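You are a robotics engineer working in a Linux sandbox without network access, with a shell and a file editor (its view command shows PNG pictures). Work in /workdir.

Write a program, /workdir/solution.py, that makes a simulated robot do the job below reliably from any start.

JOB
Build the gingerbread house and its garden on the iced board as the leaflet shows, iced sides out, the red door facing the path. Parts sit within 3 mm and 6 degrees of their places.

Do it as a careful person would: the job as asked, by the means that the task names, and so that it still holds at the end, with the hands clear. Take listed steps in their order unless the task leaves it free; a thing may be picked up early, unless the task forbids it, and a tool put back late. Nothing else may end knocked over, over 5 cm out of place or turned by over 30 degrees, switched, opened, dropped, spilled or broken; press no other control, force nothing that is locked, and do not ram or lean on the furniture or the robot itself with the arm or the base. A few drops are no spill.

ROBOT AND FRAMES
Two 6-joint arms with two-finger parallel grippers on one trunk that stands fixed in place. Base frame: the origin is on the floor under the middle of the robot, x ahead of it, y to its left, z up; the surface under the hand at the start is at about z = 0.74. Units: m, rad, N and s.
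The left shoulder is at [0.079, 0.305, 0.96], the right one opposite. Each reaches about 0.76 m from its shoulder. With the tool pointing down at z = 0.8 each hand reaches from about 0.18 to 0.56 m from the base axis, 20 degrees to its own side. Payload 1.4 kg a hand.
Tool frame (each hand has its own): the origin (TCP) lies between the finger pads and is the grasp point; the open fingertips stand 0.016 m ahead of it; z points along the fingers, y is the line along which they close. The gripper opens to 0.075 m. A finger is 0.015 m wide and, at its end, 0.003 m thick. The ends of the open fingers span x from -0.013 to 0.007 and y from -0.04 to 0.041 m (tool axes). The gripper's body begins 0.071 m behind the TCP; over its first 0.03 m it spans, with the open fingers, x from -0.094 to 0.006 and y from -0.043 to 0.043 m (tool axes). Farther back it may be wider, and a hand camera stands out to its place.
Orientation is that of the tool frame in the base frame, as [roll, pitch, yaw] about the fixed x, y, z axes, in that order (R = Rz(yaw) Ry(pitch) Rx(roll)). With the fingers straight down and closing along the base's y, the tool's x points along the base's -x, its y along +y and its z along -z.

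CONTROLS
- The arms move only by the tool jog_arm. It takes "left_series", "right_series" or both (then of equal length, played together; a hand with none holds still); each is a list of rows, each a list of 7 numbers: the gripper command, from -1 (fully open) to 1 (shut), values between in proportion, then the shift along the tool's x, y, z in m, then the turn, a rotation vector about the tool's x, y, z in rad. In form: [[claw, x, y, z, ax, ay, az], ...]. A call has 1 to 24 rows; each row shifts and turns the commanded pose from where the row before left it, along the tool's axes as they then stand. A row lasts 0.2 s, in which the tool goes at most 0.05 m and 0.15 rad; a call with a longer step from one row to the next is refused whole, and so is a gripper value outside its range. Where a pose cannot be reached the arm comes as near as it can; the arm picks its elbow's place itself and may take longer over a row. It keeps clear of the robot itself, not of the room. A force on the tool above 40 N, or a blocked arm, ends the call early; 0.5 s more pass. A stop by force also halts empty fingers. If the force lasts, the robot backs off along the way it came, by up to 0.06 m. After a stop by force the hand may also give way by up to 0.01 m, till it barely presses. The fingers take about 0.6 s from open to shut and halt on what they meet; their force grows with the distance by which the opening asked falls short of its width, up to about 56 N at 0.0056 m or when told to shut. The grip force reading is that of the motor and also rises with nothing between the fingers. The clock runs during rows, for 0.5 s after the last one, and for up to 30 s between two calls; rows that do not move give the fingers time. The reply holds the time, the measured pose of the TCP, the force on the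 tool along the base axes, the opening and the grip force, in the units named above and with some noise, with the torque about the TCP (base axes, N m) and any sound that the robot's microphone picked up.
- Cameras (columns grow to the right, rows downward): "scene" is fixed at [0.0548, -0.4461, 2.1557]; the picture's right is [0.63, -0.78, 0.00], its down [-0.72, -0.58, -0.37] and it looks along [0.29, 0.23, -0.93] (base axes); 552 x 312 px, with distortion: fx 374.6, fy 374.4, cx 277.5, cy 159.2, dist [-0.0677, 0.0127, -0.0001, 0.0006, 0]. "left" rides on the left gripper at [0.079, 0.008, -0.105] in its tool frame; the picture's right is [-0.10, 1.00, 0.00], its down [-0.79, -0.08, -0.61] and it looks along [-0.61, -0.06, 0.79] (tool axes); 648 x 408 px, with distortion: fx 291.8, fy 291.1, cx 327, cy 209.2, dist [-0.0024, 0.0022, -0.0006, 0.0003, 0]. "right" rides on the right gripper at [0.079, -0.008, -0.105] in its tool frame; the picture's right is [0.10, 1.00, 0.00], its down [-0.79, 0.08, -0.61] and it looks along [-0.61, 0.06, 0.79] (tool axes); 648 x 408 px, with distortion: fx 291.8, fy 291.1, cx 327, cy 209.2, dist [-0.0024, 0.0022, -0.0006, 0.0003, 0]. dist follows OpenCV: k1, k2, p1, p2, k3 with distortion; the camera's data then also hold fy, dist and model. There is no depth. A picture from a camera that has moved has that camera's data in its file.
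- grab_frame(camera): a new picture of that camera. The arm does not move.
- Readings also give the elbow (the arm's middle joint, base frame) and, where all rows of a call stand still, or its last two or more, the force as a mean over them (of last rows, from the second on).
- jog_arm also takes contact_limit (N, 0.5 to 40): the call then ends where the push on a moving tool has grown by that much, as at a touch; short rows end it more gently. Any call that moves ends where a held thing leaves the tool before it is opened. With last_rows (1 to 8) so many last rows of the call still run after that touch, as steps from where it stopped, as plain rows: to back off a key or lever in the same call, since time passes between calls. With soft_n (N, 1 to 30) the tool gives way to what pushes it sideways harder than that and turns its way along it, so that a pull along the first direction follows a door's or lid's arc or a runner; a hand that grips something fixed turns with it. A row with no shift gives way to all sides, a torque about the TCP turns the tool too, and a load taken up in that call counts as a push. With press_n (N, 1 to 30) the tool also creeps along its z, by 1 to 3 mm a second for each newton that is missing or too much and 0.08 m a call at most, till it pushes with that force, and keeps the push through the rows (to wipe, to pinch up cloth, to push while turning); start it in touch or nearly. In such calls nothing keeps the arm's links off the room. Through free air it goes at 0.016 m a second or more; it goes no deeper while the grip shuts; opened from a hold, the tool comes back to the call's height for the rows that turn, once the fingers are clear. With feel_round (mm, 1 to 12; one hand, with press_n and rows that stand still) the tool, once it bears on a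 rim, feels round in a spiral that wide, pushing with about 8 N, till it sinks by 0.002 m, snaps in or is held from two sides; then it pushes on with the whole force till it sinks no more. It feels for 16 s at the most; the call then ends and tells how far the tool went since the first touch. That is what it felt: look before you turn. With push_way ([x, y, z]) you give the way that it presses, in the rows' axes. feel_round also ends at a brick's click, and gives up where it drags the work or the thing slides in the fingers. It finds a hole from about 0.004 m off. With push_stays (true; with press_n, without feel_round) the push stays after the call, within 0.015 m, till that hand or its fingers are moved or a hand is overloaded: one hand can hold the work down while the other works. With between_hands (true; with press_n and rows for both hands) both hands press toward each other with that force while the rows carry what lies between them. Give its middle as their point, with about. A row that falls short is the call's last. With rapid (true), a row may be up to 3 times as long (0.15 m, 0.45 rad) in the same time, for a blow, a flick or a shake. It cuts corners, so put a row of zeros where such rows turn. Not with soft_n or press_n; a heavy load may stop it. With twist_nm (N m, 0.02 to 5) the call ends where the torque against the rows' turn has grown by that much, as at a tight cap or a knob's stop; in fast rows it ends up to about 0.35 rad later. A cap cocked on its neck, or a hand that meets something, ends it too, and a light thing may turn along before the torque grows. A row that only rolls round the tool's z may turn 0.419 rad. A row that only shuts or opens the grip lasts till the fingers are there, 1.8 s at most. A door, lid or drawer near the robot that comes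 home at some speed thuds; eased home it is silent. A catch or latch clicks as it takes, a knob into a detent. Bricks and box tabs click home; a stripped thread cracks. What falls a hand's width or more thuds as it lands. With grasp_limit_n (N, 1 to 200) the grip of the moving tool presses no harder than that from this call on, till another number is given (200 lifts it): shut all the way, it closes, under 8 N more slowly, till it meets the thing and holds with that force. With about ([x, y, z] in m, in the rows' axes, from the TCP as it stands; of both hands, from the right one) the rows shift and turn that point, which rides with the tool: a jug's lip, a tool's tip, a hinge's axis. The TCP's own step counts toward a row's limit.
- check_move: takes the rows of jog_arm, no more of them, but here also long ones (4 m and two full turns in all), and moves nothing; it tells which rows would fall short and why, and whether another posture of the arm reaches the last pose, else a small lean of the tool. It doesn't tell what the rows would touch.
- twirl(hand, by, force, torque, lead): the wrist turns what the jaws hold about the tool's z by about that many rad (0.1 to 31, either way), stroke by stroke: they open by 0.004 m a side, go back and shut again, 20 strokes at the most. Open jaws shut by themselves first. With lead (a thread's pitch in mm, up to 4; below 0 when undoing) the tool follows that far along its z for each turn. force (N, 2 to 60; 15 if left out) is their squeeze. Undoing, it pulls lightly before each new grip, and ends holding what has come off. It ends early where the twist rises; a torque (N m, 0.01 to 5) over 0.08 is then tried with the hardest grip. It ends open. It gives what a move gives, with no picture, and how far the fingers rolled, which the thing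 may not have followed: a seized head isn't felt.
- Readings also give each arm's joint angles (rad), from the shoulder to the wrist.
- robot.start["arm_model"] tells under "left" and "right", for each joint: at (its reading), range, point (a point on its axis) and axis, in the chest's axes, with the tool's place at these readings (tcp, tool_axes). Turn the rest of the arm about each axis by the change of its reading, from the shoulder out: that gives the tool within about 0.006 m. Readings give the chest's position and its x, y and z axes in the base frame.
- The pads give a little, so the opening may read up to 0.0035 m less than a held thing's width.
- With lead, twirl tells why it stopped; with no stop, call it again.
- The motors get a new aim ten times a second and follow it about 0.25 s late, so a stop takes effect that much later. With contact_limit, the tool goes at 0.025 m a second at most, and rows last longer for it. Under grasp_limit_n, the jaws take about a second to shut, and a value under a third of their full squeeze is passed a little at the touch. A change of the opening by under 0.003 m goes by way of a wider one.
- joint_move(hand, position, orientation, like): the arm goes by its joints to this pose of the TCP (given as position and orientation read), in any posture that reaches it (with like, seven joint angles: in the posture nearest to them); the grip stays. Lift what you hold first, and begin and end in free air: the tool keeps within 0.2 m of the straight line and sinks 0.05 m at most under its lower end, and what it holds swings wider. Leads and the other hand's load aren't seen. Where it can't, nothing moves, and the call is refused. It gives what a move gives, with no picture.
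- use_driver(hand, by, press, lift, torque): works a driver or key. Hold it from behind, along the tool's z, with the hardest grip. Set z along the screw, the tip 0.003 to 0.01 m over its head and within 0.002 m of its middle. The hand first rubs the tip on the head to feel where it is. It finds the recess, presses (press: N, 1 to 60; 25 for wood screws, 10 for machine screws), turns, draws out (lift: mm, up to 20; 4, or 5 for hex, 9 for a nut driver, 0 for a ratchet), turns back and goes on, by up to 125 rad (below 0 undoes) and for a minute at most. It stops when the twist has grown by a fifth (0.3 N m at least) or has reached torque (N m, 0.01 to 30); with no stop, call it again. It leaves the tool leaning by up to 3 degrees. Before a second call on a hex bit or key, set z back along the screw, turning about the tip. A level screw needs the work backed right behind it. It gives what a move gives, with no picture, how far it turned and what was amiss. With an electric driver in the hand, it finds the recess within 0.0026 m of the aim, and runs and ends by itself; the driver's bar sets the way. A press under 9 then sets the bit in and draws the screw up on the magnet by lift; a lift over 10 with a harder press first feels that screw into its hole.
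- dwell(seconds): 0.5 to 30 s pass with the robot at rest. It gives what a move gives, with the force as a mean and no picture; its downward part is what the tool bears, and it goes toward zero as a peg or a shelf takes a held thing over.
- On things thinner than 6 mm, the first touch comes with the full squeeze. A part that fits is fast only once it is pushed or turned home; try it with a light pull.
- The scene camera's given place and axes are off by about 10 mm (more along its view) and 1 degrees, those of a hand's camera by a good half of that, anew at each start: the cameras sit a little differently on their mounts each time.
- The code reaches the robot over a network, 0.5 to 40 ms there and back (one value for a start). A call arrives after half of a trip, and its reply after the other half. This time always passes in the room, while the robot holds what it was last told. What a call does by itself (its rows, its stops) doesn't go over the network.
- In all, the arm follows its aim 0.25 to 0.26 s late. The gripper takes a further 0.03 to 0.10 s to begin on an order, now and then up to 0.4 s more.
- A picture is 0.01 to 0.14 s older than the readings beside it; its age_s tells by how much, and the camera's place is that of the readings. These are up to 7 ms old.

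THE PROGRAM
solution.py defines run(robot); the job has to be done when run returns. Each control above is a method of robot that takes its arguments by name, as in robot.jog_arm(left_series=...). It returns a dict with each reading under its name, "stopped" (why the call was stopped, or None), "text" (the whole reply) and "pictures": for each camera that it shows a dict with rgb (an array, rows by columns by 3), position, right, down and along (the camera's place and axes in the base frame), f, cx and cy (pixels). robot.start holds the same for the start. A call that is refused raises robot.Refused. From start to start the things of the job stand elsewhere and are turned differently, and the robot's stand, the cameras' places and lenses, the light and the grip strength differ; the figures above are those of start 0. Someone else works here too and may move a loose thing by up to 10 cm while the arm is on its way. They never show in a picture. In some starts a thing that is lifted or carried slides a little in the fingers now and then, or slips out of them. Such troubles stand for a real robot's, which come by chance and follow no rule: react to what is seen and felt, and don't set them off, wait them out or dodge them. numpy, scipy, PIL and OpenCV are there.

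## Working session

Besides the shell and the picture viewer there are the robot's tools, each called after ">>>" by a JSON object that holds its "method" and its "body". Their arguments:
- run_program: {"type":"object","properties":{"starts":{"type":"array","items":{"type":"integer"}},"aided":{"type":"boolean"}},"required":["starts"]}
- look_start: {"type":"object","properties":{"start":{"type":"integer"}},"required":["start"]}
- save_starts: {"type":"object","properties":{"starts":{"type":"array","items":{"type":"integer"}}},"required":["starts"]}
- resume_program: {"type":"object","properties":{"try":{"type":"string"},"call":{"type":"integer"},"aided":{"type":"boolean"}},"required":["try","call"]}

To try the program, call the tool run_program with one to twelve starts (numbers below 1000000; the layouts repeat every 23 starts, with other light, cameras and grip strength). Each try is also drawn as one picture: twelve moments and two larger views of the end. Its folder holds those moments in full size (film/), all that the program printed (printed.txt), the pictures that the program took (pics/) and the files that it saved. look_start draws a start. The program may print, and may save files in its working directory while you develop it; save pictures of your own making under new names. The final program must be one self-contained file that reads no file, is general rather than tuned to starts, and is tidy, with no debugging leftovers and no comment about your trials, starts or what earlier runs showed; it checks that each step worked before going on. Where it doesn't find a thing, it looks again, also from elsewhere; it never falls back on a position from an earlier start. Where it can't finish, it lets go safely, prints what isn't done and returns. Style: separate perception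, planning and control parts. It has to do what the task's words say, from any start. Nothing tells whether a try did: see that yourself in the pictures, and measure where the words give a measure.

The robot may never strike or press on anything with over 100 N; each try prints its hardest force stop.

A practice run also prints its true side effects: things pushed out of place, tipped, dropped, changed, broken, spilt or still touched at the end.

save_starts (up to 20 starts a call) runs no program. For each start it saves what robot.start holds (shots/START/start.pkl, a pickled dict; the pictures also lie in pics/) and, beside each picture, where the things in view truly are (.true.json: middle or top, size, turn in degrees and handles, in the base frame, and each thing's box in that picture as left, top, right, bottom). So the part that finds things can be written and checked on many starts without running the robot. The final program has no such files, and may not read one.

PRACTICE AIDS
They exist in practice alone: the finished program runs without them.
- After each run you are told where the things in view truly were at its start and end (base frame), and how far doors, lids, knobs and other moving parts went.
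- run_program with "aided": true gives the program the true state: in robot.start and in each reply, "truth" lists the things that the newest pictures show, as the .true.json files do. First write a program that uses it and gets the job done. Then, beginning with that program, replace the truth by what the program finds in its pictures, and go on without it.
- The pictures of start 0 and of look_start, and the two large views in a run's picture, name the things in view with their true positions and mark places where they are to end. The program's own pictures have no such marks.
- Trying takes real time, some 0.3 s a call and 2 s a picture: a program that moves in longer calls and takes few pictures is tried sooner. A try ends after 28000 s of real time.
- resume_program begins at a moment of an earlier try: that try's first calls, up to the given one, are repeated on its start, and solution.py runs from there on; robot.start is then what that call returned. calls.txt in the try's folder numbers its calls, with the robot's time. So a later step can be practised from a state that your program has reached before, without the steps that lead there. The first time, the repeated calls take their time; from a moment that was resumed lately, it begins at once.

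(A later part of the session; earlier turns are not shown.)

>>> {"method": "run_program", "body": {"starts": [23,24,27,29,32,33,43,49,30,62,40,42], "aided": true}}

```text
start 23: the program ran to its end; ended at 1275 s after 784 calls; force stops 0; side effects: none; picture: runs/049_start23/film.png
truly, at the start (base frame, m): gingerbread door gable middle [0.61, 0.251, 0.806], turned -103.0 degrees; gingerbread window gable middle [0.579, 0.113, 0.806], turned -103.0 degrees; gingerbread side wall middle [0.504, 0.275, 0.775], turned -103.0 degrees; gingerbread side wall middle [0.473, 0.136, 0.775], turned -103.0 degrees; gingerbread roof panel middle [0.557, 0.263, 0.79], turned -103.0 degrees; gingerbread roof panel middle [0.526, 0.124, 0.79], turned -103.0 degrees; peppermint stick middle [0.432, -0.462, 0.771], turned -14.0 degrees; tall gingerbread tree middle [0.403, -0.374, 0.791], turned -104.0 degrees; small gingerbread tree middle [0.385, -0.446, 0.781], turned -104.0 degrees; gingerbread fence middle [0.351, -0.359, 0.769], turned -104.0 degrees; gingerbread fence middle [0.332, -0.434, 0.769], turned -104.0 degrees; candy cane middle [0.316, -0.497, 0.784], turned -104.0 degrees; candy cane middle [0.366, -0.52, 0.784], turned -104.0 degrees; garden piece rack middle [0.382, -0.449, 0.755], turned -104.0 degrees; iced house board middle [0.505, -0.15, 0.753], turned -90.0 degrees; wall panel rack middle [0.541, 0.194, 0.749], turned -103.0 degrees
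truly, at the end (base frame, m): gingerbread door gable middle [0.5, -0.15, 0.815], turned -90.0 degrees; gingerbread window gable middle [0.58, -0.149, 0.814], turned 90.0 degrees; gingerbread side wall middle [0.541, -0.191, 0.795], turned 0.0 degrees; gingerbread side wall middle [0.54, -0.107, 0.795], turned -180.0 degrees; gingerbread roof panel middle [0.541, -0.184, 0.845], turned 0.0 degrees; gingerbread roof panel middle [0.541, -0.115, 0.845], turned -180.0 degrees; peppermint stick middle [0.542, -0.149, 0.88], turned -90.0 degrees; tall gingerbread tree middle [0.46, -0.061, 0.799], turned -89.0 degrees; small gingerbread tree middle [0.46, -0.237, 0.789], turned -90.0 degrees; gingerbread fence middle [0.413, -0.091, 0.777], turned -90.0 degrees; gingerbread fence middle [0.413, -0.209, 0.777], turned -90.0 degrees; candy cane middle [0.451, -0.105, 0.792], turned 89.0 degrees; candy cane middle [0.451, -0.195, 0.792], turned -91.0 degrees; garden piece rack middle [0.382, -0.449, 0.755], turned -104.0 degrees
   SLID fit42 [-3  0  3  4  0  8]
   SLID fit49 [ 3  0  5  1  4 -4]
Trying again: the right hand does not get round the roof.
 s491(-0.7 -1.4 21.4) p492(-0.6 0.7 11.4)F6 p494(2.4 -0.4 11.2)F5 s496(-1.1 -0.7 11.6) p498(-0.4 0.4 11.9)F5 p500(5.2 -0.5 11.5)F5   SLID fit110 [ 0  
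== call 784 t=1275 real=1430 end; pictures 232
MISSING [] cpu 124

start 24: the program ran to its end; ended at 1603 s after 985 calls; force stops 0; side effects: none; picture: runs/049_start24/film.png
truly, at the start (base frame, m): gingerbread door gable middle [0.607, 0.392, 0.806], turned -76.0 degrees; gingerbread window gable middle [0.642, 0.254, 0.806], turned -76.0 degrees; gingerbread side wall middle [0.502, 0.365, 0.775], turned -76.0 degrees; gingerbread side wall middle [0.537, 0.228, 0.775], turned -76.0 degrees; gingerbread roof panel middle [0.554, 0.379, 0.79], turned -76.0 degrees; gingerbread roof panel middle [0.59, 0.241, 0.79], turned -76.0 degrees; peppermint stick middle [0.582, -0.381, 0.771], turned 4.0 degrees; tall gingerbread tree middle [0.527, -0.306, 0.791], turned -86.0 degrees; small gingerbread tree middle [0.532, -0.38, 0.781], turned -86.0 degrees; gingerbread fence middle [0.473, -0.308, 0.769], turned -86.0 degrees; gingerbread fence middle [0.478, -0.385, 0.769], turned -86.0 degrees; candy cane middle [0.482, -0.45, 0.784], turned -86.0 degrees; candy cane middle [0.537, -0.457, 0.784], turned -86.0 degrees; iced house board middle [0.505, -0.05, 0.753], turned -90.0 degrees; garden piece rack middle [0.53, -0.384, 0.755], turned -86.0 degrees; wall panel rack middle [0.572, 0.31, 0.749], turned -76.0 degrees
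truly, at the end (base frame, m): gingerbread door gable middle [0.5, -0.05, 0.814], turned -89.0 degrees; gingerbread window gable middle [0.58, -0.05, 0.814], turned 91.0 degrees; gingerbread side wall middle [0.54, -0.008, 0.795], turned 180.0 degrees; gingerbread side wall middle [0.541, -0.091, 0.795], turned -1.0 degrees; gingerbread roof panel middle [0.541, -0.016, 0.845], turned 180.0 degrees; gingerbread roof panel middle [0.54, -0.084, 0.845], turned 0.0 degrees; peppermint stick middle [0.54, -0.05, 0.88], turned -90.0 degrees; tall gingerbread tree middle [0.46, 0.038, 0.799], turned -90.0 degrees; small gingerbread tree middle [0.46, -0.138, 0.789], turned -91.0 degrees; gingerbread fence middle [0.413, 0.008, 0.777], turned -90.0 degrees; gingerbread fence middle [0.413, -0.109, 0.777], turned -90.0 degrees; candy cane middle [0.451, -0.005, 0.792], turned 89.0 degrees; candy cane middle [0.451, -0.095, 0.792], turned -91.0 degrees
   SLID fit17 [ 10  -2  -1  17   5 -32]
   SLID fit52 [ -1   0  -5 -10  10   7]
   SLID fit58 [  3   0   1   0 -15  -2]
   SLID fit65 [ -1   0  -5   0  14 -13]
   SLID fit78 [ -1  -1   1  18 -77  -1]
   SLID fit91 [  1   1   1  56  -5 -29]
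 s901(-0.8 0.5 18.6) p902(-1.1 1.9 9.4)F4 p904(0.3 -0.6 4.2)F3 p905(0.9 -0.6 -1.0)F4   SLID fit229 [   2    0    3    1 -195    3]
 s907(-1.0 0.5 6.6 ~3.5) p909(-1.1 -0.5 1.6)F4   SLID fit234 [   2    0    2    4 -240   -2]
 s919(-0.5 0.4 20.1) p920(0.4 -0.6 7.9)F3 p921(1.0 -1.1 2.0)F4   TRACK FAILED    fit244 N 922r 923l: fence 22/0.14, board 1078/0.83, door gable 760/0.
== call 985 t=1603 real=1913 end; pictures 298
MISSING [] cpu 178

start 27: the program ran to its end; ended at 1086 s after 672 calls; force stops 0; side effects: none; picture: runs/049_start27/film.png
truly, at the start (base frame, m): gingerbread door gable middle [0.609, 0.23, 0.806], turned -96.0 degrees; gingerbread window gable middle [0.594, 0.089, 0.806], turned -96.0 degrees; gingerbread side wall middle [0.502, 0.242, 0.775], turned -96.0 degrees; gingerbread side wall middle [0.486, 0.1, 0.775], turned -96.0 degrees; gingerbread roof panel middle [0.556, 0.236, 0.79], turned -96.0 degrees; gingerbread roof panel middle [0.54, 0.094, 0.79], turned -96.0 degrees; peppermint stick middle [0.418, -0.443, 0.771], turned 21.0 degrees; tall gingerbread tree middle [0.343, -0.388, 0.791], turned -69.0 degrees; small gingerbread tree middle [0.37, -0.457, 0.781], turned -69.0 degrees; gingerbread fence middle [0.292, -0.406, 0.769], turned -69.0 degrees; gingerbread fence middle [0.321, -0.479, 0.769], turned -69.0 degrees; candy cane middle [0.344, -0.539, 0.784], turned -69.0 degrees; candy cane middle [0.398, -0.529, 0.784], turned -69.0 degrees; garden piece rack middle [0.37, -0.462, 0.755], turned -69.0 degrees; iced house board middle [0.505, -0.15, 0.753], turned -90.0 degrees; wall panel rack middle [0.548, 0.165, 0.749], turned -96.0 degrees
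truly, at the end (base frame, m): gingerbread door gable middle [0.5, -0.149, 0.814], turned -90.0 degrees; gingerbread window gable middle [0.58, -0.15, 0.814], turned 90.0 degrees; gingerbread side wall middle [0.539, -0.192, 0.795], turned 0.0 degrees; gingerbread side wall middle [0.539, -0.108, 0.795], turned 180.0 degrees; gingerbread roof panel middle [0.54, -0.184, 0.845], turned -1.0 degrees; gingerbread roof panel middle [0.54, -0.115, 0.845], turned 179.0 degrees; peppermint stick middle [0.54, -0.15, 0.88], turned -91.0 degrees; tall gingerbread tree middle [0.46, -0.062, 0.799], turned -91.0 degrees; small gingerbread tree middle [0.46, -0.237, 0.789], turned -91.0 degrees; gingerbread fence middle [0.413, -0.208, 0.777], turned -90.0 degrees; gingerbread fence middle [0.413, -0.092, 0.777], turned -90.0 degrees; candy cane middle [0.451, -0.195, 0.792], turned -91.0 degrees; candy cane middle [0.451, -0.105, 0.792], turned 89.0 degrees; garden piece rack middle [0.372, -0.461, 0.755], turned -69.0 degrees
   SLID fit14 [-2  0 -4 -4 -3  3]
   SLID fit20 [ -4   0  -3   4 -43   7]
   SLID fit51 [ -2   0   2   1 -82   2]
   SLID fit68 [  0   0   0  -4 128   7]
   SLID fit81 [  1   1   1  73   1 -33]
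   SLID fit88 [  1  -1   1 -83   9 -63]
 s579(-0.4 1.4 17.2) p580(-0.8 0.2 8.0)F3 p581(0.7 0.3 0.4)F5   SLID fit124 [   2    0    4   10 -197    9]
 s583(-1.1 1.0 6.9 ~3.4) p585(1.1 0.7 3.6)F2 p586(0.8 0.8 1.7)F4   SLID fit129 [   2    0    3   -2 -204    0]
== call 672 t=1086 real=1252 end; pictures 201
MISSING [] cpu 102

start 29: the program ran to its end; ended at 1220 s after 792 calls; force stops 0; side effects: none; picture: runs/049_start29/film.png
truly, at the start (base frame, m): gingerbread door gable middle [0.592, 0.418, 0.806], turned -70.0 degrees; gingerbread window gable middle [0.641, 0.285, 0.806], turned -70.0 degrees; gingerbread side wall middle [0.491, 0.381, 0.775], turned -70.0 degrees; gingerbread side wall middle [0.54, 0.248, 0.775], turned -70.0 degrees; gingerbread roof panel middle [0.542, 0.4, 0.79], turned -70.0 degrees; gingerbread roof panel middle [0.591, 0.267, 0.79], turned -70.0 degrees; peppermint stick middle [0.548, -0.343, 0.771], turned -26.0 degrees; tall gingerbread tree middle [0.537, -0.251, 0.791], turned -116.0 degrees; small gingerbread tree middle [0.504, -0.318, 0.781], turned -116.0 degrees; gingerbread fence middle [0.489, -0.226, 0.769], turned -116.0 degrees; gingerbread fence middle [0.455, -0.296, 0.769], turned -116.0 degrees; candy cane middle [0.427, -0.355, 0.784], turned -116.0 degrees; candy cane middle [0.471, -0.387, 0.784], turned -116.0 degrees; garden piece rack middle [0.501, -0.321, 0.755], turned -116.0 degrees; wall panel rack middle [0.566, 0.333, 0.749], turned -70.0 degrees
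truly, at the end (base frame, m): gingerbread door gable middle [0.5, 0.0, 0.815], turned -90.0 degrees; gingerbread window gable middle [0.58, -0.001, 0.814], turned 90.0 degrees; gingerbread side wall middle [0.54, -0.043, 0.795], turned 0.0 degrees; gingerbread side wall middle [0.539, 0.041, 0.795], turned 180.0 degrees; gingerbread roof panel middle [0.541, 0.034, 0.845], turned 180.0 degrees; gingerbread roof panel middle [0.54, -0.035, 0.845], turned 0.0 degrees; peppermint stick middle [0.54, -0.001, 0.88], turned -93.0 degrees; tall gingerbread tree middle [0.46, 0.088, 0.799], turned -88.0 degrees; small gingerbread tree middle [0.46, -0.087, 0.789], turned -91.0 degrees; gingerbread fence middle [0.413, -0.058, 0.777], turned -91.0 degrees; gingerbread fence middle [0.413, 0.059, 0.777], turned -90.0 degrees; candy cane middle [0.451, 0.045, 0.792], turned 89.0 degrees; candy cane middle [0.451, -0.045, 0.792], turned -91.0 degrees; garden piece rack middle [0.5, -0.32, 0.755], turned -116.0 degrees
Trying again: the left hand does not get round the window gable.
   SLID fit31 [ -2   0   3   0 -30   2]
   SLID fit55 [-2  0  3 -1 -3  3]
Trying again: the left hand does not see the roof.
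   SLID fit101 [ -2  -1   1 -45  -1  51]
 s678(-1.9 0.3 19.2) p679(-1.3 -0.1 9.7)F3 p681(1.0 0.6 7.8)F1 p682(2.0 -0.1 2.1)F4   TRACK FAILED    fit167 N 683r 684l: fence 24/0.79, board 1638/0.
   TRACK FAILED    fit193 N 732r 733l: fence 118/0.67, board 1333/0.93, door gable 382/0.91, roof 167/0.96, roof 1343/0.92, wall 279/0.84, wall 27/0.5
Trying again: the fence cannot be made out in the fingers.
   SLID fit194 [ -1   0   1   5 172   8]
== call 792 t=1220 real=1423 end; pictures 252
MISSING [] cpu 139

start 32: the program ran to its end; ended at 1011 s after 638 calls; force stops 0; side effects: none; picture: runs/049_start32/film.png
truly, at the start (base frame, m): gingerbread door gable middle [0.639, 0.426, 0.806], turned -80.0 degrees; gingerbread window gable middle [0.663, 0.286, 0.806], turned -80.0 degrees; gingerbread side wall middle [0.532, 0.407, 0.775], turned -80.0 degrees; gingerbread side wall middle [0.557, 0.268, 0.775], turned -80.0 degrees; gingerbread roof panel middle [0.586, 0.417, 0.79], turned -80.0 degrees; gingerbread roof panel middle [0.61, 0.277, 0.79], turned -80.0 degrees; peppermint stick middle [0.534, -0.298, 0.771], turned 14.0 degrees; tall gingerbread tree middle [0.467, -0.234, 0.791], turned -76.0 degrees; small gingerbread tree middle [0.484, -0.306, 0.781], turned -76.0 degrees; gingerbread fence middle [0.414, -0.245, 0.769], turned -76.0 degrees; gingerbread fence middle [0.432, -0.321, 0.769], turned -76.0 degrees; candy cane middle [0.447, -0.384, 0.784], turned -76.0 degrees; candy cane middle [0.502, -0.381, 0.784], turned -76.0 degrees; garden piece rack middle [0.483, -0.31, 0.755], turned -76.0 degrees; iced house board middle [0.505, 0.0, 0.753], turned -90.0 degrees; gingerbread leaflet middle [0.764, -0.236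, 0.873], turned -88.0 degrees
truly, at the end (base frame, m): gingerbread door gable middle [0.5, 0.0, 0.814], turned -91.0 degrees; gingerbread window gable middle [0.58, 0.0, 0.814], turned 89.0 degrees; gingerbread side wall middle [0.54, 0.042, 0.795], turned -180.0 degrees; gingerbread side wall middle [0.539, -0.042, 0.795], turned 0.0 degrees; gingerbread roof panel middle [0.541, 0.034, 0.845], turned 180.0 degrees; gingerbread roof panel middle [0.54, -0.034, 0.845], turned 0.0 degrees; peppermint stick middle [0.54, 0.0, 0.88], turned -90.0 degrees; tall gingerbread tree middle [0.467, -0.235, 0.791], turned -76.0 degrees; small gingerbread tree middle [0.484, -0.306, 0.781], turned -76.0 degrees; gingerbread fence middle [0.414, -0.245, 0.769], turned -76.0 degrees; gingerbread fence middle [0.432, -0.321, 0.769], turned -76.0 degrees; candy cane middle [0.451, 0.045, 0.792], turned 90.0 degrees; candy cane middle [0.451, -0.045, 0.792], turned -91.0 degrees; garden piece rack middle [0.483, -0.31, 0.755], turned -76.0 degrees
   UNPLACED back gable    fit34 N 105r: board 669/0.94, window gable 150/0.18 | right hand 0.9/5, board 0.8/0
   SLID fit52 [ 2  0 -2  1 -3 -1]
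 s174(1.3 -1.7 20.3) p175(-0.4 -1.0 8.1)F2 p176(-2.6 -1.4 3.3)F3 p178(0.0 0.7 4.5)F3   SLID fit54 [ -1   0   1   0 116   1]
   SLID fit68 [ -2   0  -3  -8  30 -17]
   SLID fit108 [  0   1   1  69  -3 -32]
   SLID fit147 [-2  0  0  1 76  5]
Trying again: no free way for the right arm.
Trying again: no free way for the right arm.
Trying again: no free way for the right arm.
== call 638 t=1011 real=1198 end; pictures 189
MISSING ['left tree', 'right tree', 'left fence', 'right fence'] cpu 102

start 33: the program ran to its end; ended at 556 s after 318 calls; force stops 0; side effects: none; picture: runs/049_start33/film.png
truly, at the start (base frame, m): gingerbread door gable middle [0.653, 0.336, 0.806], turned -102.0 degrees; gingerbread window gable middle [0.623, 0.197, 0.806], turned -102.0 degrees; gingerbread side wall middle [0.547, 0.359, 0.775], turned -102.0 degrees; gingerbread side wall middle [0.517, 0.22, 0.775], turned -102.0 degrees; gingerbread roof panel middle [0.6, 0.347, 0.79], turned -102.0 degrees; gingerbread roof panel middle [0.57, 0.209, 0.79], turned -102.0 degrees; peppermint stick middle [0.438, -0.349, 0.771], turned -4.0 degrees; tall gingerbread tree middle [0.393, -0.268, 0.791], turned -94.0 degrees; small gingerbread tree middle [0.389, -0.342, 0.781], turned -94.0 degrees; gingerbread fence middle [0.34, -0.262, 0.769], turned -94.0 degrees; gingerbread fence middle [0.335, -0.34, 0.769], turned -94.0 degrees; candy cane middle [0.33, -0.405, 0.784], turned -94.0 degrees; candy cane middle [0.384, -0.419, 0.784], turned -94.0 degrees; garden piece rack middle [0.386, -0.346, 0.755], turned -94.0 degrees; iced house board middle [0.505, -0.05, 0.753], turned -90.0 degrees; wall panel rack middle [0.585, 0.278, 0.749], turned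 -102.0 degrees
truly, at the end (base frame, m): gingerbread door gable middle [0.442, -0.051, 0.769], turned -89.0 degrees; gingerbread window gable middle [0.58, -0.05, 0.815], turned 90.0 degrees; gingerbread side wall middle [0.541, 0.363, 0.775], turned -101.0 degrees; gingerbread side wall middle [0.513, 0.225, 0.775], turned -102.0 degrees; gingerbread roof panel middle [0.589, 0.352, 0.79], turned -101.0 degrees; gingerbread roof panel middle [0.566, 0.214, 0.79], turned -102.0 degrees; peppermint stick middle [0.438, -0.349, 0.771], turned -4.0 degrees; tall gingerbread tree middle [0.393, -0.268, 0.791], turned -94.0 degrees; small gingerbread tree middle [0.389, -0.342, 0.781], turned -94.0 degrees; gingerbread fence middle [0.34, -0.262, 0.769], turned -94.0 degrees; gingerbread fence middle [0.335, -0.34, 0.769], turned -94.0 degrees; candy cane middle [0.33, -0.405, 0.784], turned -94.0 degrees; candy cane middle [0.384, -0.419, 0.784], turned -94.0 degrees; garden piece rack middle [0.386, -0.346, 0.755], turned -94.0 degrees
   UNPLACED back gable    fit33 N 93r: board 663/0.95, window gable 173/0.16 | right hand 2.1/4, board 0.8/0
Trying again: the left hand does not get round the door gable.
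Trying again: the left hand does not see the door gable.
Trying again: the left hand does not get round the door gable.
Trying again: the left hand does not get round the door gable.
Trying again: the left hand does not see the door gable.
   UNPLACED front gable    fit76 N 273r: board 631/0.92, door gable 331/0.12, window gable 147/0.93 | 
Trying again: the left hand does not see the door gable.
Trying again: the left hand does not see the door gable.
== call 318 t=556 real=626 end; pictures 79
MISSING ['front gable', 'left wall', 'right wall', 'left roof', 'right roof', 'ridge', 'left cane', 'right cane', 'left tree', 'right tree', 'left fen

start 43: the program ran to its end; ended at 1324 s after 829 calls; force stops 0; side effects: none; picture: runs/049_start43/film.png
truly, at the start (base frame, m): gingerbread door gable middle [0.626, 0.291, 0.806], turned -100.0 degrees; gingerbread window gable middle [0.602, 0.152, 0.806], turned -100.0 degrees; gingerbread side wall middle [0.52, 0.31, 0.775], turned -100.0 degrees; gingerbread side wall middle [0.496, 0.17, 0.775], turned -100.0 degrees; gingerbread roof panel middle [0.573, 0.301, 0.79], turned -100.0 degrees; gingerbread roof panel middle [0.549, 0.161, 0.79], turned -100.0 degrees; peppermint stick middle [0.476, -0.377, 0.771], turned 8.0 degrees; tall gingerbread tree middle [0.415, -0.307, 0.791], turned -82.0 degrees; small gingerbread tree middle [0.426, -0.38, 0.781], turned -82.0 degrees; gingerbread fence middle [0.362, -0.313, 0.769], turned -82.0 degrees; gingerbread fence middle [0.372, -0.39, 0.769], turned -82.0 degrees; candy cane middle [0.382, -0.454, 0.784], turned -82.0 degrees; candy cane middle [0.436, -0.456, 0.784], turned -82.0 degrees; garden piece rack middle [0.424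, -0.384, 0.755], turned -82.0 degrees; iced house board middle [0.505, -0.1, 0.753], turned -90.0 degrees; wall panel rack middle [0.561, 0.231, 0.749], turned -100.0 degrees
truly, at the end (base frame, m): gingerbread door gable middle [0.5, -0.1, 0.814], turned -90.0 degrees; gingerbread window gable middle [0.579, -0.1, 0.815], turned 90.0 degrees; gingerbread side wall middle [0.539, -0.142, 0.795], turned 0.0 degrees; gingerbread side wall middle [0.539, -0.059, 0.795], turned -180.0 degrees; gingerbread roof panel middle [0.54, -0.134, 0.845], turned 0.0 degrees; gingerbread roof panel middle [0.541, -0.066, 0.845], turned 180.0 degrees; peppermint stick middle [0.541, -0.1, 0.88], turned 88.0 degrees; tall gingerbread tree middle [0.46, -0.012, 0.799], turned -89.0 degrees; small gingerbread tree middle [0.46, -0.188, 0.789], turned -90.0 degrees; gingerbread fence middle [0.413, -0.042, 0.777], turned -90.0 degrees; gingerbread fence middle [0.413, -0.158, 0.777], turned -90.0 degrees; candy cane middle [0.451, -0.055, 0.792], turned 88.0 degrees; candy cane middle [0.451, -0.145, 0.792], turned -91.0 degrees; garden piece rack middle [0.425, -0.385, 0.755], turned -82.0 degrees
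Trying again: the right hand does not get round the window gable.
Trying again: the left hand does not get round the window gable.
   UNPLACED back gable    fit37 N 130r: board 688/1.00, window gable 158/0.85 | window gable 0.4/81
Trying again: the left hand does not get round the door gable.
Trying again: the left hand does not get round the door gable.
   SLID fit71 [ -1   0  -1  -9 123  16]
 s746(2.9 0.1 1.6) p748(-0.8 1.2 1.7)F5   TRACK FAILED    fit169 N 749r 750l: fence 58/0.24, board 955/0.94, door gable 588/0.87, roof 389/0.83, roof 
   UNPLACED right fence    fit172 N 762r: board 552/0.99, door gable 124/0.91, window gable 19/0.74, roof 557/0.95, roof 72/0.83, wall 44/0.68, tall t
   SLID fit176 [   2    0   -2   12 -231   11]
== call 829 t=1324 real=1475 end; pictures 241
MISSING [] cpu 130

start 49: the program ran to its end; ended at 1156 s after 745 calls; force stops 0; side effects: none; picture: runs/049_start49/film.png
truly, at the start (base frame, m): gingerbread door gable middle [0.532, 0.384, 0.806], turned -108.0 degrees; gingerbread window gable middle [0.487, 0.25, 0.806], turned -108.0 degrees; gingerbread side wall middle [0.43, 0.419, 0.775], turned -108.0 degrees; gingerbread side wall middle [0.385, 0.284, 0.775], turned -108.0 degrees; gingerbread roof panel middle [0.481, 0.401, 0.79], turned -108.0 degrees; gingerbread roof panel middle [0.436, 0.267, 0.79], turned -108.0 degrees; peppermint stick middle [0.619, -0.291, 0.771], turned 17.0 degrees; tall gingerbread tree middle [0.548, -0.232, 0.791], turned -73.0 degrees; small gingerbread tree middle [0.57, -0.302, 0.781], turned -73.0 degrees; gingerbread fence middle [0.496, -0.246, 0.769], turned -73.0 degrees; gingerbread fence middle [0.519, -0.32, 0.769], turned -73.0 degrees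; candy cane middle [0.538, -0.382, 0.784], turned -73.0 degrees; candy cane middle [0.593, -0.376, 0.784], turned -73.0 degrees; wall panel rack middle [0.459, 0.334, 0.749], turned -108.0 degrees
truly, at the end (base frame, m): gingerbread door gable middle [0.55, 0.0, 0.814], turned -90.0 degrees; gingerbread window gable middle [0.63, 0.0, 0.814], turned 90.0 degrees; gingerbread side wall middle [0.59, -0.041, 0.795], turned 0.0 degrees; gingerbread side wall middle [0.589, 0.041, 0.795], turned -180.0 degrees; gingerbread roof panel middle [0.591, -0.034, 0.845], turned 0.0 degrees; gingerbread roof panel middle [0.59, 0.034, 0.845], turned 180.0 degrees; peppermint stick middle [0.591, 0.0, 0.88], turned 89.0 degrees; tall gingerbread tree middle [0.51, 0.087, 0.799], turned -90.0 degrees; small gingerbread tree middle [0.51, -0.088, 0.789], turned -90.0 degrees; gingerbread fence middle [0.463, 0.057, 0.777], turned -90.0 degrees; gingerbread fence middle [0.463, -0.058, 0.777], turned -90.0 degrees; candy cane middle [0.501, 0.045, 0.792], turned 90.0 degrees; candy cane middle [0.501, -0.045, 0.792], turned -91.0 degrees; wall panel rack middle [0.459, 0.334, 0.749], turned -109.0 degrees
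   SLID fit13 [  0   0  -3  -3 -15  -8]
   SLID fit26 [-2  0  3  1 -8 -2]
   SLID fit41 [  -2   -1  -19    1 -327  -10]
   SLID fit79 [  0   1   0  57  -2 -54]
   SLID fit153 [-1  0  0  8 62  3]
== call 745 t=1156 real=1333 end; pictures 222
MISSING [] cpu 112

start 30: the program ran to its end; ended at 2328 s after 1494 calls; force stops 0; side effects: gb fence is still touched; picture: runs/049_start30/film.png
truly, at the start (base frame, m): gingerbread door gable middle [0.632, 0.411, 0.806], turned -116.0 degrees; gingerbread window gable middle [0.57, 0.283, 0.806], turned -116.0 degrees; gingerbread side wall middle [0.535, 0.458, 0.775], turned -116.0 degrees; gingerbread side wall middle [0.473, 0.331, 0.775], turned -116.0 degrees; gingerbread roof panel middle [0.584, 0.435, 0.79], turned -116.0 degrees; gingerbread roof panel middle [0.522, 0.307, 0.79], turned -116.0 degrees; peppermint stick middle [0.498, -0.231, 0.771], turned 24.0 degrees; tall gingerbread tree middle [0.421, -0.179, 0.791], turned -66.0 degrees; small gingerbread tree middle [0.451, -0.247, 0.781], turned -66.0 degrees; gingerbread fence middle [0.371, -0.199, 0.769], turned -66.0 degrees; gingerbread fence middle [0.402, -0.271, 0.769], turned -66.0 degrees; candy cane middle [0.428, -0.33, 0.784], turned -66.0 degrees; candy cane middle [0.481, -0.318, 0.784], turned -66.0 degrees; garden piece rack middle [0.45, -0.252, 0.755], turned -66.0 degrees; wall panel rack middle [0.553, 0.371, 0.749], turned -116.0 degrees
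truly, at the end (base frame, m): gingerbread door gable middle [0.55, 0.051, 0.815], turned -90.0 degrees; gingerbread window gable middle [0.63, 0.05, 0.814], turned 89.0 degrees; gingerbread side wall middle [0.589, 0.008, 0.795], turned 0.0 degrees; gingerbread side wall middle [0.591, 0.092, 0.795], turned 180.0 degrees; gingerbread roof panel middle [0.59, 0.016, 0.845], turned 0.0 degrees; gingerbread roof panel middle [0.59, 0.085, 0.845], turned 180.0 degrees; peppermint stick middle [0.591, 0.05, 0.88], turned 90.0 degrees; tall gingerbread tree middle [0.51, 0.138, 0.799], turned -90.0 degrees; small gingerbread tree middle [0.51, -0.038, 0.789], turned -91.0 degrees; gingerbread fence middle [0.463, 0.108, 0.777], turned -90.0 degrees; gingerbread fence middle [0.274, -0.367, 1.132], turned 178.0 degrees; candy cane middle [0.501, 0.095, 0.792], turned 90.0 degrees; candy cane middle [0.502, 0.005, 0.792], turned -92.0 degrees; garden piece rack middle [0.451, -0.251, 0.755], turned -66.0 degrees
Trying again: the right hand does not get round the stick.
   SLID fit85 [  0   1   0  83  -1 -71]
   SLID fit109 [ 0  0  3 22 -2 -8]
   SLID fit122 [  0   0   1 -52  16 -29]
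   SLID fit131 [  0   1   1 102   1 -28]
   SLID fit149 [ -1   1   3 106  -7 -31]
   TRACK FAILED    fit468 N 1488l: fence 40/0.38, left finger 142/0.85, left finger 135/0.95, right finger 59/0.29, right finger 126/0.33 | left hand 
Trying again: the fence cannot be made out in the fingers.
   TRACK FAILED    fit472 N 1492l: fence 30/0.23, left finger 142/0.89, left finger 127/1.00, right finger 67/0.22, right finger 97/0.35 | left hand 1
== call 1494 t=2328 real=2597 end; pictures 458
MISSING ['right fence'] cpu 263

start 62: the program ran to its end; ended at 1176 s after 762 calls; force stops 0; side effects: none; picture: runs/049_start62/film.png
truly, at the start (base frame, m): gingerbread door gable middle [0.564, 0.227, 0.806], turned -113.0 degrees; gingerbread window gable middle [0.509, 0.096, 0.806], turned -113.0 degrees; gingerbread side wall middle [0.465, 0.269, 0.775], turned -113.0 degrees; gingerbread side wall middle [0.41, 0.138, 0.775], turned -113.0 degrees; gingerbread roof panel middle [0.515, 0.248, 0.79], turned -113.0 degrees; gingerbread roof panel middle [0.46, 0.117, 0.79], turned -113.0 degrees; peppermint stick middle [0.553, -0.478, 0.771], turned 3.0 degrees; tall gingerbread tree middle [0.499, -0.403, 0.791], turned -87.0 degrees; small gingerbread tree middle [0.502, -0.477, 0.781], turned -87.0 degrees; gingerbread fence middle [0.445, -0.403, 0.769], turned -87.0 degrees; gingerbread fence middle [0.449, -0.481, 0.769], turned -87.0 degrees; candy cane middle [0.452, -0.546, 0.784], turned -87.0 degrees; candy cane middle [0.506, -0.553, 0.784], turned -87.0 degrees; wall panel rack middle [0.487, 0.182, 0.749], turned -113.0 degrees; garden piece rack middle [0.501, -0.481, 0.755], turned -87.0 degrees
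truly, at the end (base frame, m): gingerbread door gable middle [0.55, -0.149, 0.814], turned -90.0 degrees; gingerbread window gable middle [0.63, -0.15, 0.815], turned 90.0 degrees; gingerbread side wall middle [0.59, -0.192, 0.795], turned 0.0 degrees; gingerbread side wall middle [0.59, -0.108, 0.795], turned 180.0 degrees; gingerbread roof panel middle [0.589, -0.184, 0.845], turned 0.0 degrees; gingerbread roof panel middle [0.59, -0.115, 0.845], turned 180.0 degrees; peppermint stick middle [0.589, -0.15, 0.88], turned -90.0 degrees; tall gingerbread tree middle [0.51, -0.062, 0.799], turned -90.0 degrees; small gingerbread tree middle [0.51, -0.237, 0.789], turned -91.0 degrees; gingerbread fence middle [0.463, -0.092, 0.777], turned -90.0 degrees; gingerbread fence middle [0.463, -0.208, 0.777], turned -90.0 degrees; candy cane middle [0.501, -0.105, 0.792], turned 90.0 degrees; candy cane middle [0.501, -0.195, 0.792], turned -91.0 degrees
Trying again: the right hand does not get round the stick.
   TRACK FAILED    fit99 N 428r 429l: cane 42/0.48, board 1165/0.93, door gable 219/0.79, window gable 34/0.79, roof 716/0.79, roof 1749/0.89, wall 32
 s429(1.4 -2.3 19.0) p430(0.3 -0.2 11.4)F5 p432(1.0 -1.0 11.4)F4 s434(1.6 -2.6 11.4) p436(0.5 1.6 2.9)F1   TRACK FAILED    fit107 N 437r 438l: cane 23
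 s438(0.5 -0.2 2.9) p439(0.3 1.4 -0.2)F5   TRACK FAILED    fit111 N 440r 441l: cane 15/0.27, board 918/0.91, door gable 205/0.66, window gable 35/0.83
   SLID fit129 [-2  0  3  2 14  1]
== call 762 t=1176 real=1303 end; pictures 229
MISSING [] cpu 100

start 40: the program ran to its end; ended at 1305 s after 800 calls; force stops 0; side effects: none; picture: runs/049_start40/film.png
truly, at the start (base frame, m): gingerbread door gable middle [0.557, 0.309, 0.806], turned -74.0 degrees; gingerbread window gable middle [0.595, 0.172, 0.806], turned -74.0 degrees; gingerbread side wall middle [0.453, 0.28, 0.775], turned -74.0 degrees; gingerbread side wall middle [0.491, 0.143, 0.775], turned -74.0 degrees; gingerbread roof panel middle [0.505, 0.295, 0.79], turned -74.0 degrees; gingerbread roof panel middle [0.543, 0.158, 0.79], turned -74.0 degrees; peppermint stick middle [0.596, -0.403, 0.771], turned -14.0 degrees; tall gingerbread tree middle [0.566, -0.315, 0.791], turned -104.0 degrees; small gingerbread tree middle [0.548, -0.387, 0.781], turned -104.0 degrees; gingerbread fence middle [0.514, -0.3, 0.769], turned -104.0 degrees; gingerbread fence middle [0.495, -0.375, 0.769], turned -104.0 degrees; candy cane middle [0.48, -0.438, 0.784], turned -104.0 degrees; candy cane middle [0.529, -0.461, 0.784], turned -104.0 degrees; iced house board middle [0.555, -0.1, 0.753], turned -90.0 degrees; garden piece rack middle [0.545, -0.39, 0.755], turned -104.0 degrees; wall panel rack middle [0.524, 0.226, 0.749], turned -74.0 degrees
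truly, at the end (base frame, m): gingerbread door gable middle [0.55, -0.1, 0.814], turned -90.0 degrees; gingerbread window gable middle [0.63, -0.1, 0.815], turned 90.0 degrees; gingerbread side wall middle [0.589, -0.059, 0.795], turned 180.0 degrees; gingerbread side wall middle [0.589, -0.142, 0.795], turned 0.0 degrees; gingerbread roof panel middle [0.59, -0.066, 0.845], turned -180.0 degrees; gingerbread roof panel middle [0.59, -0.134, 0.845], turned 0.0 degrees; peppermint stick middle [0.591, -0.1, 0.88], turned -89.0 degrees; tall gingerbread tree middle [0.51, -0.012, 0.799], turned -89.0 degrees; small gingerbread tree middle [0.51, -0.188, 0.789], turned -90.0 degrees; gingerbread fence middle [0.463, -0.042, 0.777], turned -90.0 degrees; gingerbread fence middle [0.463, -0.158, 0.777], turned -90.0 degrees; candy cane middle [0.501, -0.055, 0.792], turned 89.0 degrees; candy cane middle [0.5, -0.145, 0.792], turned -90.0 degrees
   SLID fit48 [   7    1   -8    6 -191  -13]
   SLID fit54 [  0   0  -3   6 154   6]
   SLID fit61 [ -2   0  -3 -15 -27  -2]
   SLID fit102 [  -2   -2    0 -117    2   79]
== call 800 t=1305 real=1405 end; pictures 232
MISSING [] cpu 111

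start 42: the program ran to its end; ended at 1133 s after 732 calls; force stops 0; side effects: none; picture: runs/049_start42/film.png
truly, at the start (base frame, m): gingerbread door gable middle [0.476, 0.324, 0.806], turned -105.0 degrees; gingerbread window gable middle [0.438, 0.187, 0.806], turned -105.0 degrees; gingerbread side wall middle [0.372, 0.353, 0.775], turned -105.0 degrees; gingerbread side wall middle [0.334, 0.216, 0.775], turned -105.0 degrees; gingerbread roof panel middle [0.424, 0.339, 0.79], turned -105.0 degrees; gingerbread roof panel middle [0.386, 0.202, 0.79], turned -105.0 degrees; peppermint stick middle [0.574, -0.386, 0.771], turned -4.0 degrees; tall gingerbread tree middle [0.529, -0.305, 0.791], turned -94.0 degrees; small gingerbread tree middle [0.525, -0.379, 0.781], turned -94.0 degrees; gingerbread fence middle [0.476, -0.299, 0.769], turned -94.0 degrees; gingerbread fence middle [0.47, -0.377, 0.769], turned -94.0 degrees; candy cane middle [0.466, -0.442, 0.784], turned -94.0 degrees; candy cane middle [0.52, -0.456, 0.784], turned -94.0 degrees; wall panel rack middle [0.405, 0.27, 0.749], turned -105.0 degrees; garden piece rack middle [0.522, -0.383, 0.755], turned -94.0 degrees
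truly, at the end (base frame, m): gingerbread door gable middle [0.55, -0.049, 0.814], turned -91.0 degrees; gingerbread window gable middle [0.63, -0.049, 0.814], turned 89.0 degrees; gingerbread side wall middle [0.589, -0.091, 0.795], turned 0.0 degrees; gingerbread side wall middle [0.591, -0.007, 0.795], turned -180.0 degrees; gingerbread roof panel middle [0.589, -0.083, 0.845], turned 0.0 degrees; gingerbread roof panel middle [0.591, -0.015, 0.845], turned 180.0 degrees; peppermint stick middle [0.588, -0.049, 0.88], turned 90.0 degrees; tall gingerbread tree middle [0.51, 0.039, 0.799], turned -91.0 degrees; small gingerbread tree middle [0.51, -0.138, 0.789], turned -91.0 degrees; gingerbread fence middle [0.463, 0.009, 0.777], turned -91.0 degrees; gingerbread fence middle [0.463, -0.108, 0.777], turned -90.0 degrees; candy cane middle [0.501, -0.005, 0.792], turned 90.0 degrees; candy cane middle [0.501, -0.095, 0.792], turned -90.0 degrees; wall panel rack middle [0.405, 0.27, 0.749], turned -106.0 degrees; garden piece rack middle [0.497, -0.376, 0.755], turned -92.0 degrees
   UNPLACED front gable    fit27 N 113r: board 821/0.91, door gable 370/0.11, window gable 85/0.96 | right hand 1.2/3
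   SLID fit53 [  1   0  -3   7 -24 -24]
   SLID fit75 [  1   0  -7  -2 -17 -13]
Trying again: the right hand does not get round the stick.
   SLID fit95 [  0   1   1  97  -3 -48]
== call 732 t=1133 real=1271 end; pictures 221
MISSING [] cpu 101
```

```bash
cd /workdir; cut -c1-260 runs/049_start33/notes.txt | head -70
```

```text
REJ   fit1 R 0s: panel rack 73/0.77, door gable 28/0.00, window gable 35/0.00, roof 27/0.07, roof 34/0.03, wall 23/0.39, wall 21/0.10 | scene camera 1.1/1, panel rack 6.8/44
REJ   fit2 R 0s: panel rack 73/0.77, door gable 28/0.00, window gable 35/0.00, roof 27/0.07, roof 34/0.03, wall 23/0.39, wall 21/0.10 | scene camera 1.1/1, panel rack 6.8/44
REJ   fit3 R 0s: panel rack 64/0.75, door gable 25/0.00, window gable 39/0.00, roof 28/0.21, roof 33/0.03, wall 21/0.38, wall 23/0.00 | scene camera 0.9/3, panel rack 4.0/168
REJ   fit5 R 0s: leaflet 122/0.39 | scene camera 1.6/1, leaflet 19.1/84
REJ   fit6 R 0s: leaflet 122/0.39 | scene camera 1.5/1, leaflet 17.4/80
REJ   fit7 R 0s: leaflet 107/0.24 | scene camera 1.9/3, leaflet 22.9/107
 > 0 locate board 
 > 2 locate panel rack 
REJ   fit11 R 5s: panel rack 19/0.95, door gable 14/0.86, window gable 17/0.88, roof 12/0.08 | panel rack 3.3/32
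REJ   fit12 R 5s: panel rack 19/1.00, door gable 11/0.91, window gable 19/0.95, roof 12/0.08 | panel rack 4.8/32
REJ   fit13 R 5s: panel rack 20/1.00, door gable 12/0.92, window gable 18/0.94, roof 12/0.17 | panel rack 6.1/34
 > 7 locate garden rack 
 > 10 locate board 
 > 12 locate panel rack 
REJ   fit18 R 16s: leaflet 124/0.36 | scene camera 0.7/0, leaflet 14.0/68
REJ   fit19 R 16s: leaflet 124/0.36 | scene camera 0.7/0, leaflet 14.0/68
REJ   fit20 R 16s: leaflet 120/0.23 | leaflet 16.3/121
 > 16 shove panel rack [ -0. -90.   0.   0.  -0.   0.]
 > 42 locate panel rack 
 > take VIA 6.3 l(w7 54,27 z-3+0-10 y+0-10+0 c1.5)
 > insert VIA 4.4 
 s70(-1.0 -7.1 9.6) p71(-2.0 -1.0 -0.7)F3 s73(-1.2 -0.4 -0.5) > 73 stand_up left 
   REVIEW    fit31 N 85l 86r: board 1744/0.95, window gable 265/0.23 | left hand 1.4/3, window gable 2.3/33
 placed86(-1.4 -3.0 -0.7)
 > 86 inspect  
   REVIEW    fit32 N 90l: board 871/0.91, window gable 121/0.10 | left hand 0.9/2
   REVIEW    fit33 N 93r: board 663/0.95, window gable 173/0.16 | right hand 2.1/4, board 0.8/0
   misses 
   UNPLACED back gable    fit33 N 93r: board 663/0.95, window gable 173/0.16 | right hand 2.1/4, board 0.8/0
== call 94 t=178 real=247 back gable
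 > 94 search window gable 
 > take 0.6 l(w7 25,54 z-9+0-5 y+0-10+0 c0.3)
 > insert 0.3 
 s125(-3.1 -4.8 13.8) p126(-0.0 -4.0 9.5)F4 p128(0.8 -1.2 -0.8)F2 s130(-0.1 -0.1 0.3) placed134(0.1 0.1 0.6)
== call 134 t=233 real=333 back gable
 > take VIA 4.0 l(w7 -56,36 z+0+0-10 y+0+10+0 c1.8)
REJ   fit48 N 138l: panel rack 253/0.47, door gable 166/0.73, roof 133/0.68, roof 100/0.73, wall 176/0.37 | left hand 1.1/5, panel rack 2.1/0
 > 138 locate panel rack 
Trying again: the left hand does not get round the door gable.
 > take VIA 5.1 l(w7 -35,57 z+0+0-10 y+0+10+0 c1.6)
REJ   fit52 N 162l: panel rack 260/0.25, door gable 246/0.78, roof 191/0.71, roof 103/0.80, wall 188/0.38 | panel rack 1.2/9
 > 162 locate panel rack 
REJ   fit54 N 170l: panel rack 302/0.50, door gable 246/0.60, roof 220/0.43, wall 255/0.36, wall 19/0.89 | left hand 0.8/3, panel rack 2.4/5
Trying again: the left hand does not see the door gable.
 > take VIA 6.2 l(w7 51,40 z+3+0-10 y+0+10+0 c1.3)
REJ   fit57 F 180l: panel rack 120/0.21, door gable 397/0.15, roof 337/0.64, wall 62/0.05, wall 57/1.00 | panel rack 2.0/1
Trying again: the left hand does not get round the door gable.
 > take VIA 6.2 l(w7 -14,78 z+0+0-10 y+0+10+0 c1.1)
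REJ   fit58 N 186l: panel rack 258/0.26, door gable 225/0.86, roof 143/0.66, roof 90/0.84, wall 141/0.47 | left hand 1.3/3, panel rack 1.3/0
 > 186 locate panel rack 
REJ   fit61 F 199l: panel rack 344/0.30, door gable 241/0.44, roof 272/0.75, wall 274/0.24, wall 13/1.00 | panel rack 1.1/3
Trying again: the left hand does not get round the door gable.
 > take VIA 6.3 l(w7 -56,36 z+0+0-10 y+0+10+0 c4.0)
REJ   fit62 N 204l: panel rack 242/0.41, door gable 167/0.66, roof 149/0.63, roof 100/0.65, wall 189/0.40 | left hand 0.8/4, panel rack 1.7/3
 > 204 locate panel rack 
REJ   fit64 N 213l: panel rack 269/0.46, door gable 249/0.64, roof 164/0.55, wall 230/0.32 | panel rack 1.3/0
Trying again: the left hand does not see the door gable.
 > take VIA 7.4 l(w7 -35,57 z+0+0-10 y+0+10+0 c4.0)
REJ   fit65 N 217l: panel rack 257/0.15, door gable 198/0.87, roof 163/0.74, roof 91/0.74, wall 185/0.39, wall 26/1.00 | left hand 1.0/3, panel rack 1.8/1
 > 217 locate panel rack 
REJ   fit67 N 225l: panel rack 288/0.51, door gable 253/0.54, roof 222/0.44, wall 253/0.36, wall 19/0.84 | panel rack 2.6/4
Trying again: the left hand does not see the door gable.
 > take VIA 8.2 l(w7 51,40 z+3+0-10 y+0+10+0 c3.3)
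 > insert VIA 4.9 
 s253(0.4 -6.8 8.3) p254(-0.5 -0.6 -0.8)F1 s256(-0.4 0.1 0.2) > 256 stand_up left 
   REVIEW    fit74 N 266l 267r: board 1683/0.71, door gable 880/0.06, window gable 255/0.90 | left hand 1.8/4, door gable 1.7/7
 placed267(-1.7 -0.7 -0.1)
 > 267 inspect  
   REVIEW    fit75 N 270l: board 771/0.93, door gable 362/0.14, window gable 97/0.94 | left hand 1.0/3
   REVIEW    fit76 N 273r: board 631/0.92, door gable 331/0.12, window gable 147/0.93 | 
```

```bash
cd /workdir && tail -22 runs/049_start32/notes.txt | cut -c1-260; echo; grep -n "fence" runs/049_start30/notes.txt | cut -c1-200 | head -30
```

```text
 > insert 0.3 
Trying again: no free way for the right arm.
 > insert 0.3 
Trying again: no free way for the right arm.
 > insert 0.3 
Trying again: no free way for the right arm.
 > insert 0.3 
Trying again: no free way for the right arm.
 > insert 0.3 
Trying again: no free way for the right arm.
 > insert 0.3 
Trying again: no free way for the right arm.
 > insert 0.3 
Trying again: no free way for the right arm.
 > insert 0.3 
Trying again: no free way for the right arm.
 > insert VIA 0.2 
 s604(1.0 -0.5 19.2) p605(0.4 0.1 4.8)F1 p606(0.2 0.4 0.6)F4 s608(0.2 0.2 0.2)== call 610 t=963 real=1170 tall tree
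 > 610 shove panel rack [  33.   92.    0.    0.   -0. -168.]
 > 633 locate panel rack 
== call 638 t=1011 real=1198 end; pictures 189
MISSING ['left tree', 'right tree', 'left fence', 'right fence'] cpu 102

42:REJ   fit81 F 379r: garden rack 332/0.33, tall tree 226/0.04, small tree 188/0.53, fence 26/0.92, cane 209/0.69, cane 93/0.84, stick 243/0.72 | 
141: s1282(0.5 -1.3 18.3) p1283(0.1 -4.4 9.6)F5 p1285(1.1 -2.0 5.5)F4   TRACK FAILED    fit395 N 1286l 1287r: fence 102/0.17, board 1723/0.81, door gable 230/0.84, window gable 14/0.64, roof 25/0.92, 
142: s1287(1.2 -1.7 6.5) p1289(1.2 0.2 4.3)F4 p1291(0.4 0.1 -1.1)F1   TRACK FAILED    fit399 N 1292l 1293r: fence 25/0.00, board 1847/0.75, door gable 221/0.89, window gable 15/0.60, roof 21/0.86, roo
144:== call 1297 t=1983 real=2222 left fence
147: s1322(-1.3 6.1 25.3) p1323(0.2 5.5 12.2)F4 p1325(-0.3 3.4 10.9)F3 s1327(-1.6 4.2 12.1) p1329(-0.5 2.3 11.2)F4 p1331(-0.5 3.0 11.2)F3 s1333(-2.1 3.5 12.2) p1335(-0.5 2.2 11.6)F3 p1337(0.1 2.0 11.1
149: s1384(4.1 -1.6 20.5) p1385(3.8 0.1 12.1)F1 p1387(1.6 0.1 11.7)F1 s1389(0.4 0.6 11.5) p1391(2.1 -0.6 10.2)F1 p1393(1.2 -0.3 12.0)F1 s1395(-0.2 -0.1 11.7) p1397(0.4 0.2 10.8)F2 p1399(0.9 -1.2 9.5)F
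153:   TRACK FAILED    fit448 N 1467l: fence 98/0.41, left finger 142/0.94, left finger 135/0.93, right finger 39/0.46, right finger 91/0.77 | left hand 0.8/2, fence 2.8/22
154:Trying again: the fence cannot be made out in the fingers.
156:   TRACK FAILED    fit452 N 1470l: fence 29/0.17, left finger 140/0.91, left finger 135/1.00, right finger 59/0.15, right finger 80/0.65 | left hand 0.9/2, fence 0.7/7
157:Trying again: the fence cannot be made out in the fingers.
159:   TRACK FAILED    fit456 N 1475l: fence 32/0.16, left finger 144/0.96, left finger 66/0.91, right finger 92/0.57, right finger 31/0.03 | left hand 0.9/1, right hand 1.1/1
160:Trying again: the fence cannot be made out in the fingers.
162:   TRACK FAILED    fit460 N 1480l: fence 32/0.31, left finger 135/0.91, left finger 135/1.00, right finger 152/0.59, right finger 91/0.80 | left hand 0.7/2, fence 2.1/8
163:Trying again: the fence cannot be made out in the fingers.
165:   TRACK FAILED    fit464 N 1485l: fence 56/0.41, left finger 142/0.94, left finger 127/0.95, right finger 27/0.48, right finger 93/0.58 | left hand 0.8/1, fence 2.6/20
166:Trying again: the fence cannot be made out in the fingers.
168:   TRACK FAILED    fit468 N 1488l: fence 40/0.38, left finger 142/0.85, left finger 135/0.95, right finger 59/0.29, right finger 126/0.33 | left hand 1.0/2, fence 1.7/9
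169:Trying again: the fence cannot be made out in the fingers.
171:   TRACK FAILED    fit472 N 1492l: fence 30/0.23, left finger 142/0.89, left finger 127/1.00, right finger 67/0.22, right finger 97/0.35 | left hand 1.2/2, right hand 1.0/1, fence 1.1/12
173:MISSING ['right fence'] cpu 263
```

```bash
cd /workdir && cat dev/truth.py dev/moves.py | head -50; for s in 23 24 27 29 30 32 33 40 42 43 49 62; do grep -h -A2 "stand_up" runs/049_start$s/notes.txt | grep -o -E "> [0-9]+ stand_up [a-z]+|placed[0-9]+\([^)]*\)" | paste -sd' ' | sed "s/^/$s: /"; done
```

```text
"""truth.py RUN name c0 c1 : truth of a thing over calls"""
import sys,pickle,zlib,glob,numpy as np
L=pickle.loads(zlib.decompress(open(sorted(glob.glob('/workdir/runs/%s*'%sys.argv[1]))[0]+'/log.pkl','rb').read()))
for c in range(int(sys.argv[3]),int(sys.argv[4])+1):
    n,kw,k=L['log'][c-1-L['call0']]
    T=[(np.round(np.array(t['centre'])*1e3,1).tolist(),t.get('yaw'),t.get('tilt')) for t in (k.get('truth') or []) if sys.argv[2] in t['name']]
    g=' '.join('%s %s w%.1f f%.1f'%(a[0],np.round(np.array(k[a+'_position'])*1e3).astype(int),k[a+'_grip_width']*1e3,k[a+'_finger_force']) for a in ('left','right') if a+'_position' in k and (a+'_series' in kw))
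    print(c,n[:4],kw.get('camera',''),g,T,(k.get('stopped') or '')[:60])
"""moves.py RUN [c0 c1] : each change in the true pose of a thing on the board, relative to the board (mm, board axes)"""
import sys,pickle,zlib,glob,numpy as np
L=pickle.loads(zlib.decompress(open(sorted(glob.glob('/workdir/runs/%s*'%sys.argv[1]))[0]+'/log.pkl','rb').read()))
b=next(t for n,kw,k in L['log'] for t in k.get('truth') or [] if 'board' in t['name'])['centre']
c0,c1=(int(sys.argv[2]),int(sys.argv[3])) if len(sys.argv)>3 else (0,9999)
NOM={'Gb':('window',0,75.8,49.5),'Gf':('door',0,-4.7,49.5),'Wl':('side wall',-42.25,35.55,29.5),'Wr':('side wall',42.25,35.55,29.5),'Rl':('roof',-34.3,35.55,80),'Rr':('roof',34.3,35.55,80),'St':('pepper',0,35.55,115.4),
 'Cl':('cane',-44.3,-54,27),'Cr':('cane',44.3,-54,27),'Tl':('tall',-88.6,-45,34),'Tr':('small',88.6,-45,24),'Fl':('fence',-58.25,-92.3,11),'Fr':('fence',58.25,-92.3,11)}
last={}
for i,(n,kw,k) in enumerate(L['log']):
    c=i+1+L['call0'];out=[]
    for key,(name,x,y,z) in NOM.items():
        for t in k.get('truth') or []:
            if name in t['name'] and 'rack' not in t['name']:
                p=np.array(t['centre']);d=np.array([b[1]-p[1],p[0]-b[0],p[2]-0.765])*1e3-(x,y,z)
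                if np.linalg.norm(d)<12:
                    v=np.r_[d,t['tilt']]
                    if key not in last or np.abs(v-last[key]).max()>0.9: out.append('%s(%.0f %.0f %.0f t%d)'%(key,*v));last[key]=v
    if out and c0<=c<=c1: print(c,' '.join(out),end=' | ')
print()
23: 
24: 
27: > 96 stand_up right placed108(0.3 -0.5 0.6)
29: 
30: > 41 stand_up left placed54(-0.6 -5.4 0.4)
32: > 87 stand_up left placed99(-0.1 -1.0 -0.9)
33: > 73 stand_up left placed86(-1.4 -3.0 -0.7) > 256 stand_up left placed267(-1.7 -0.7 -0.1)
40: > 86 stand_up left placed98(-0.1 -0.2 0.4)
42: > 39 stand_up left placed52(0.6 -0.5 0.3) > 91 stand_up left placed105(2.0 -1.0 1.2)
43: > 110 stand_up left placed124(-2.7 -4.9 -0.4) > 252 stand_up right placed264(0.3 -0.5 0.2)
49: > 39 stand_up left placed53(0.7 -0.4 0.7)
62: > 60 stand_up right placed74(0.6 -0.3 0.2) > 114 stand_up right placed126(0.7 -0.3 0.5)
```

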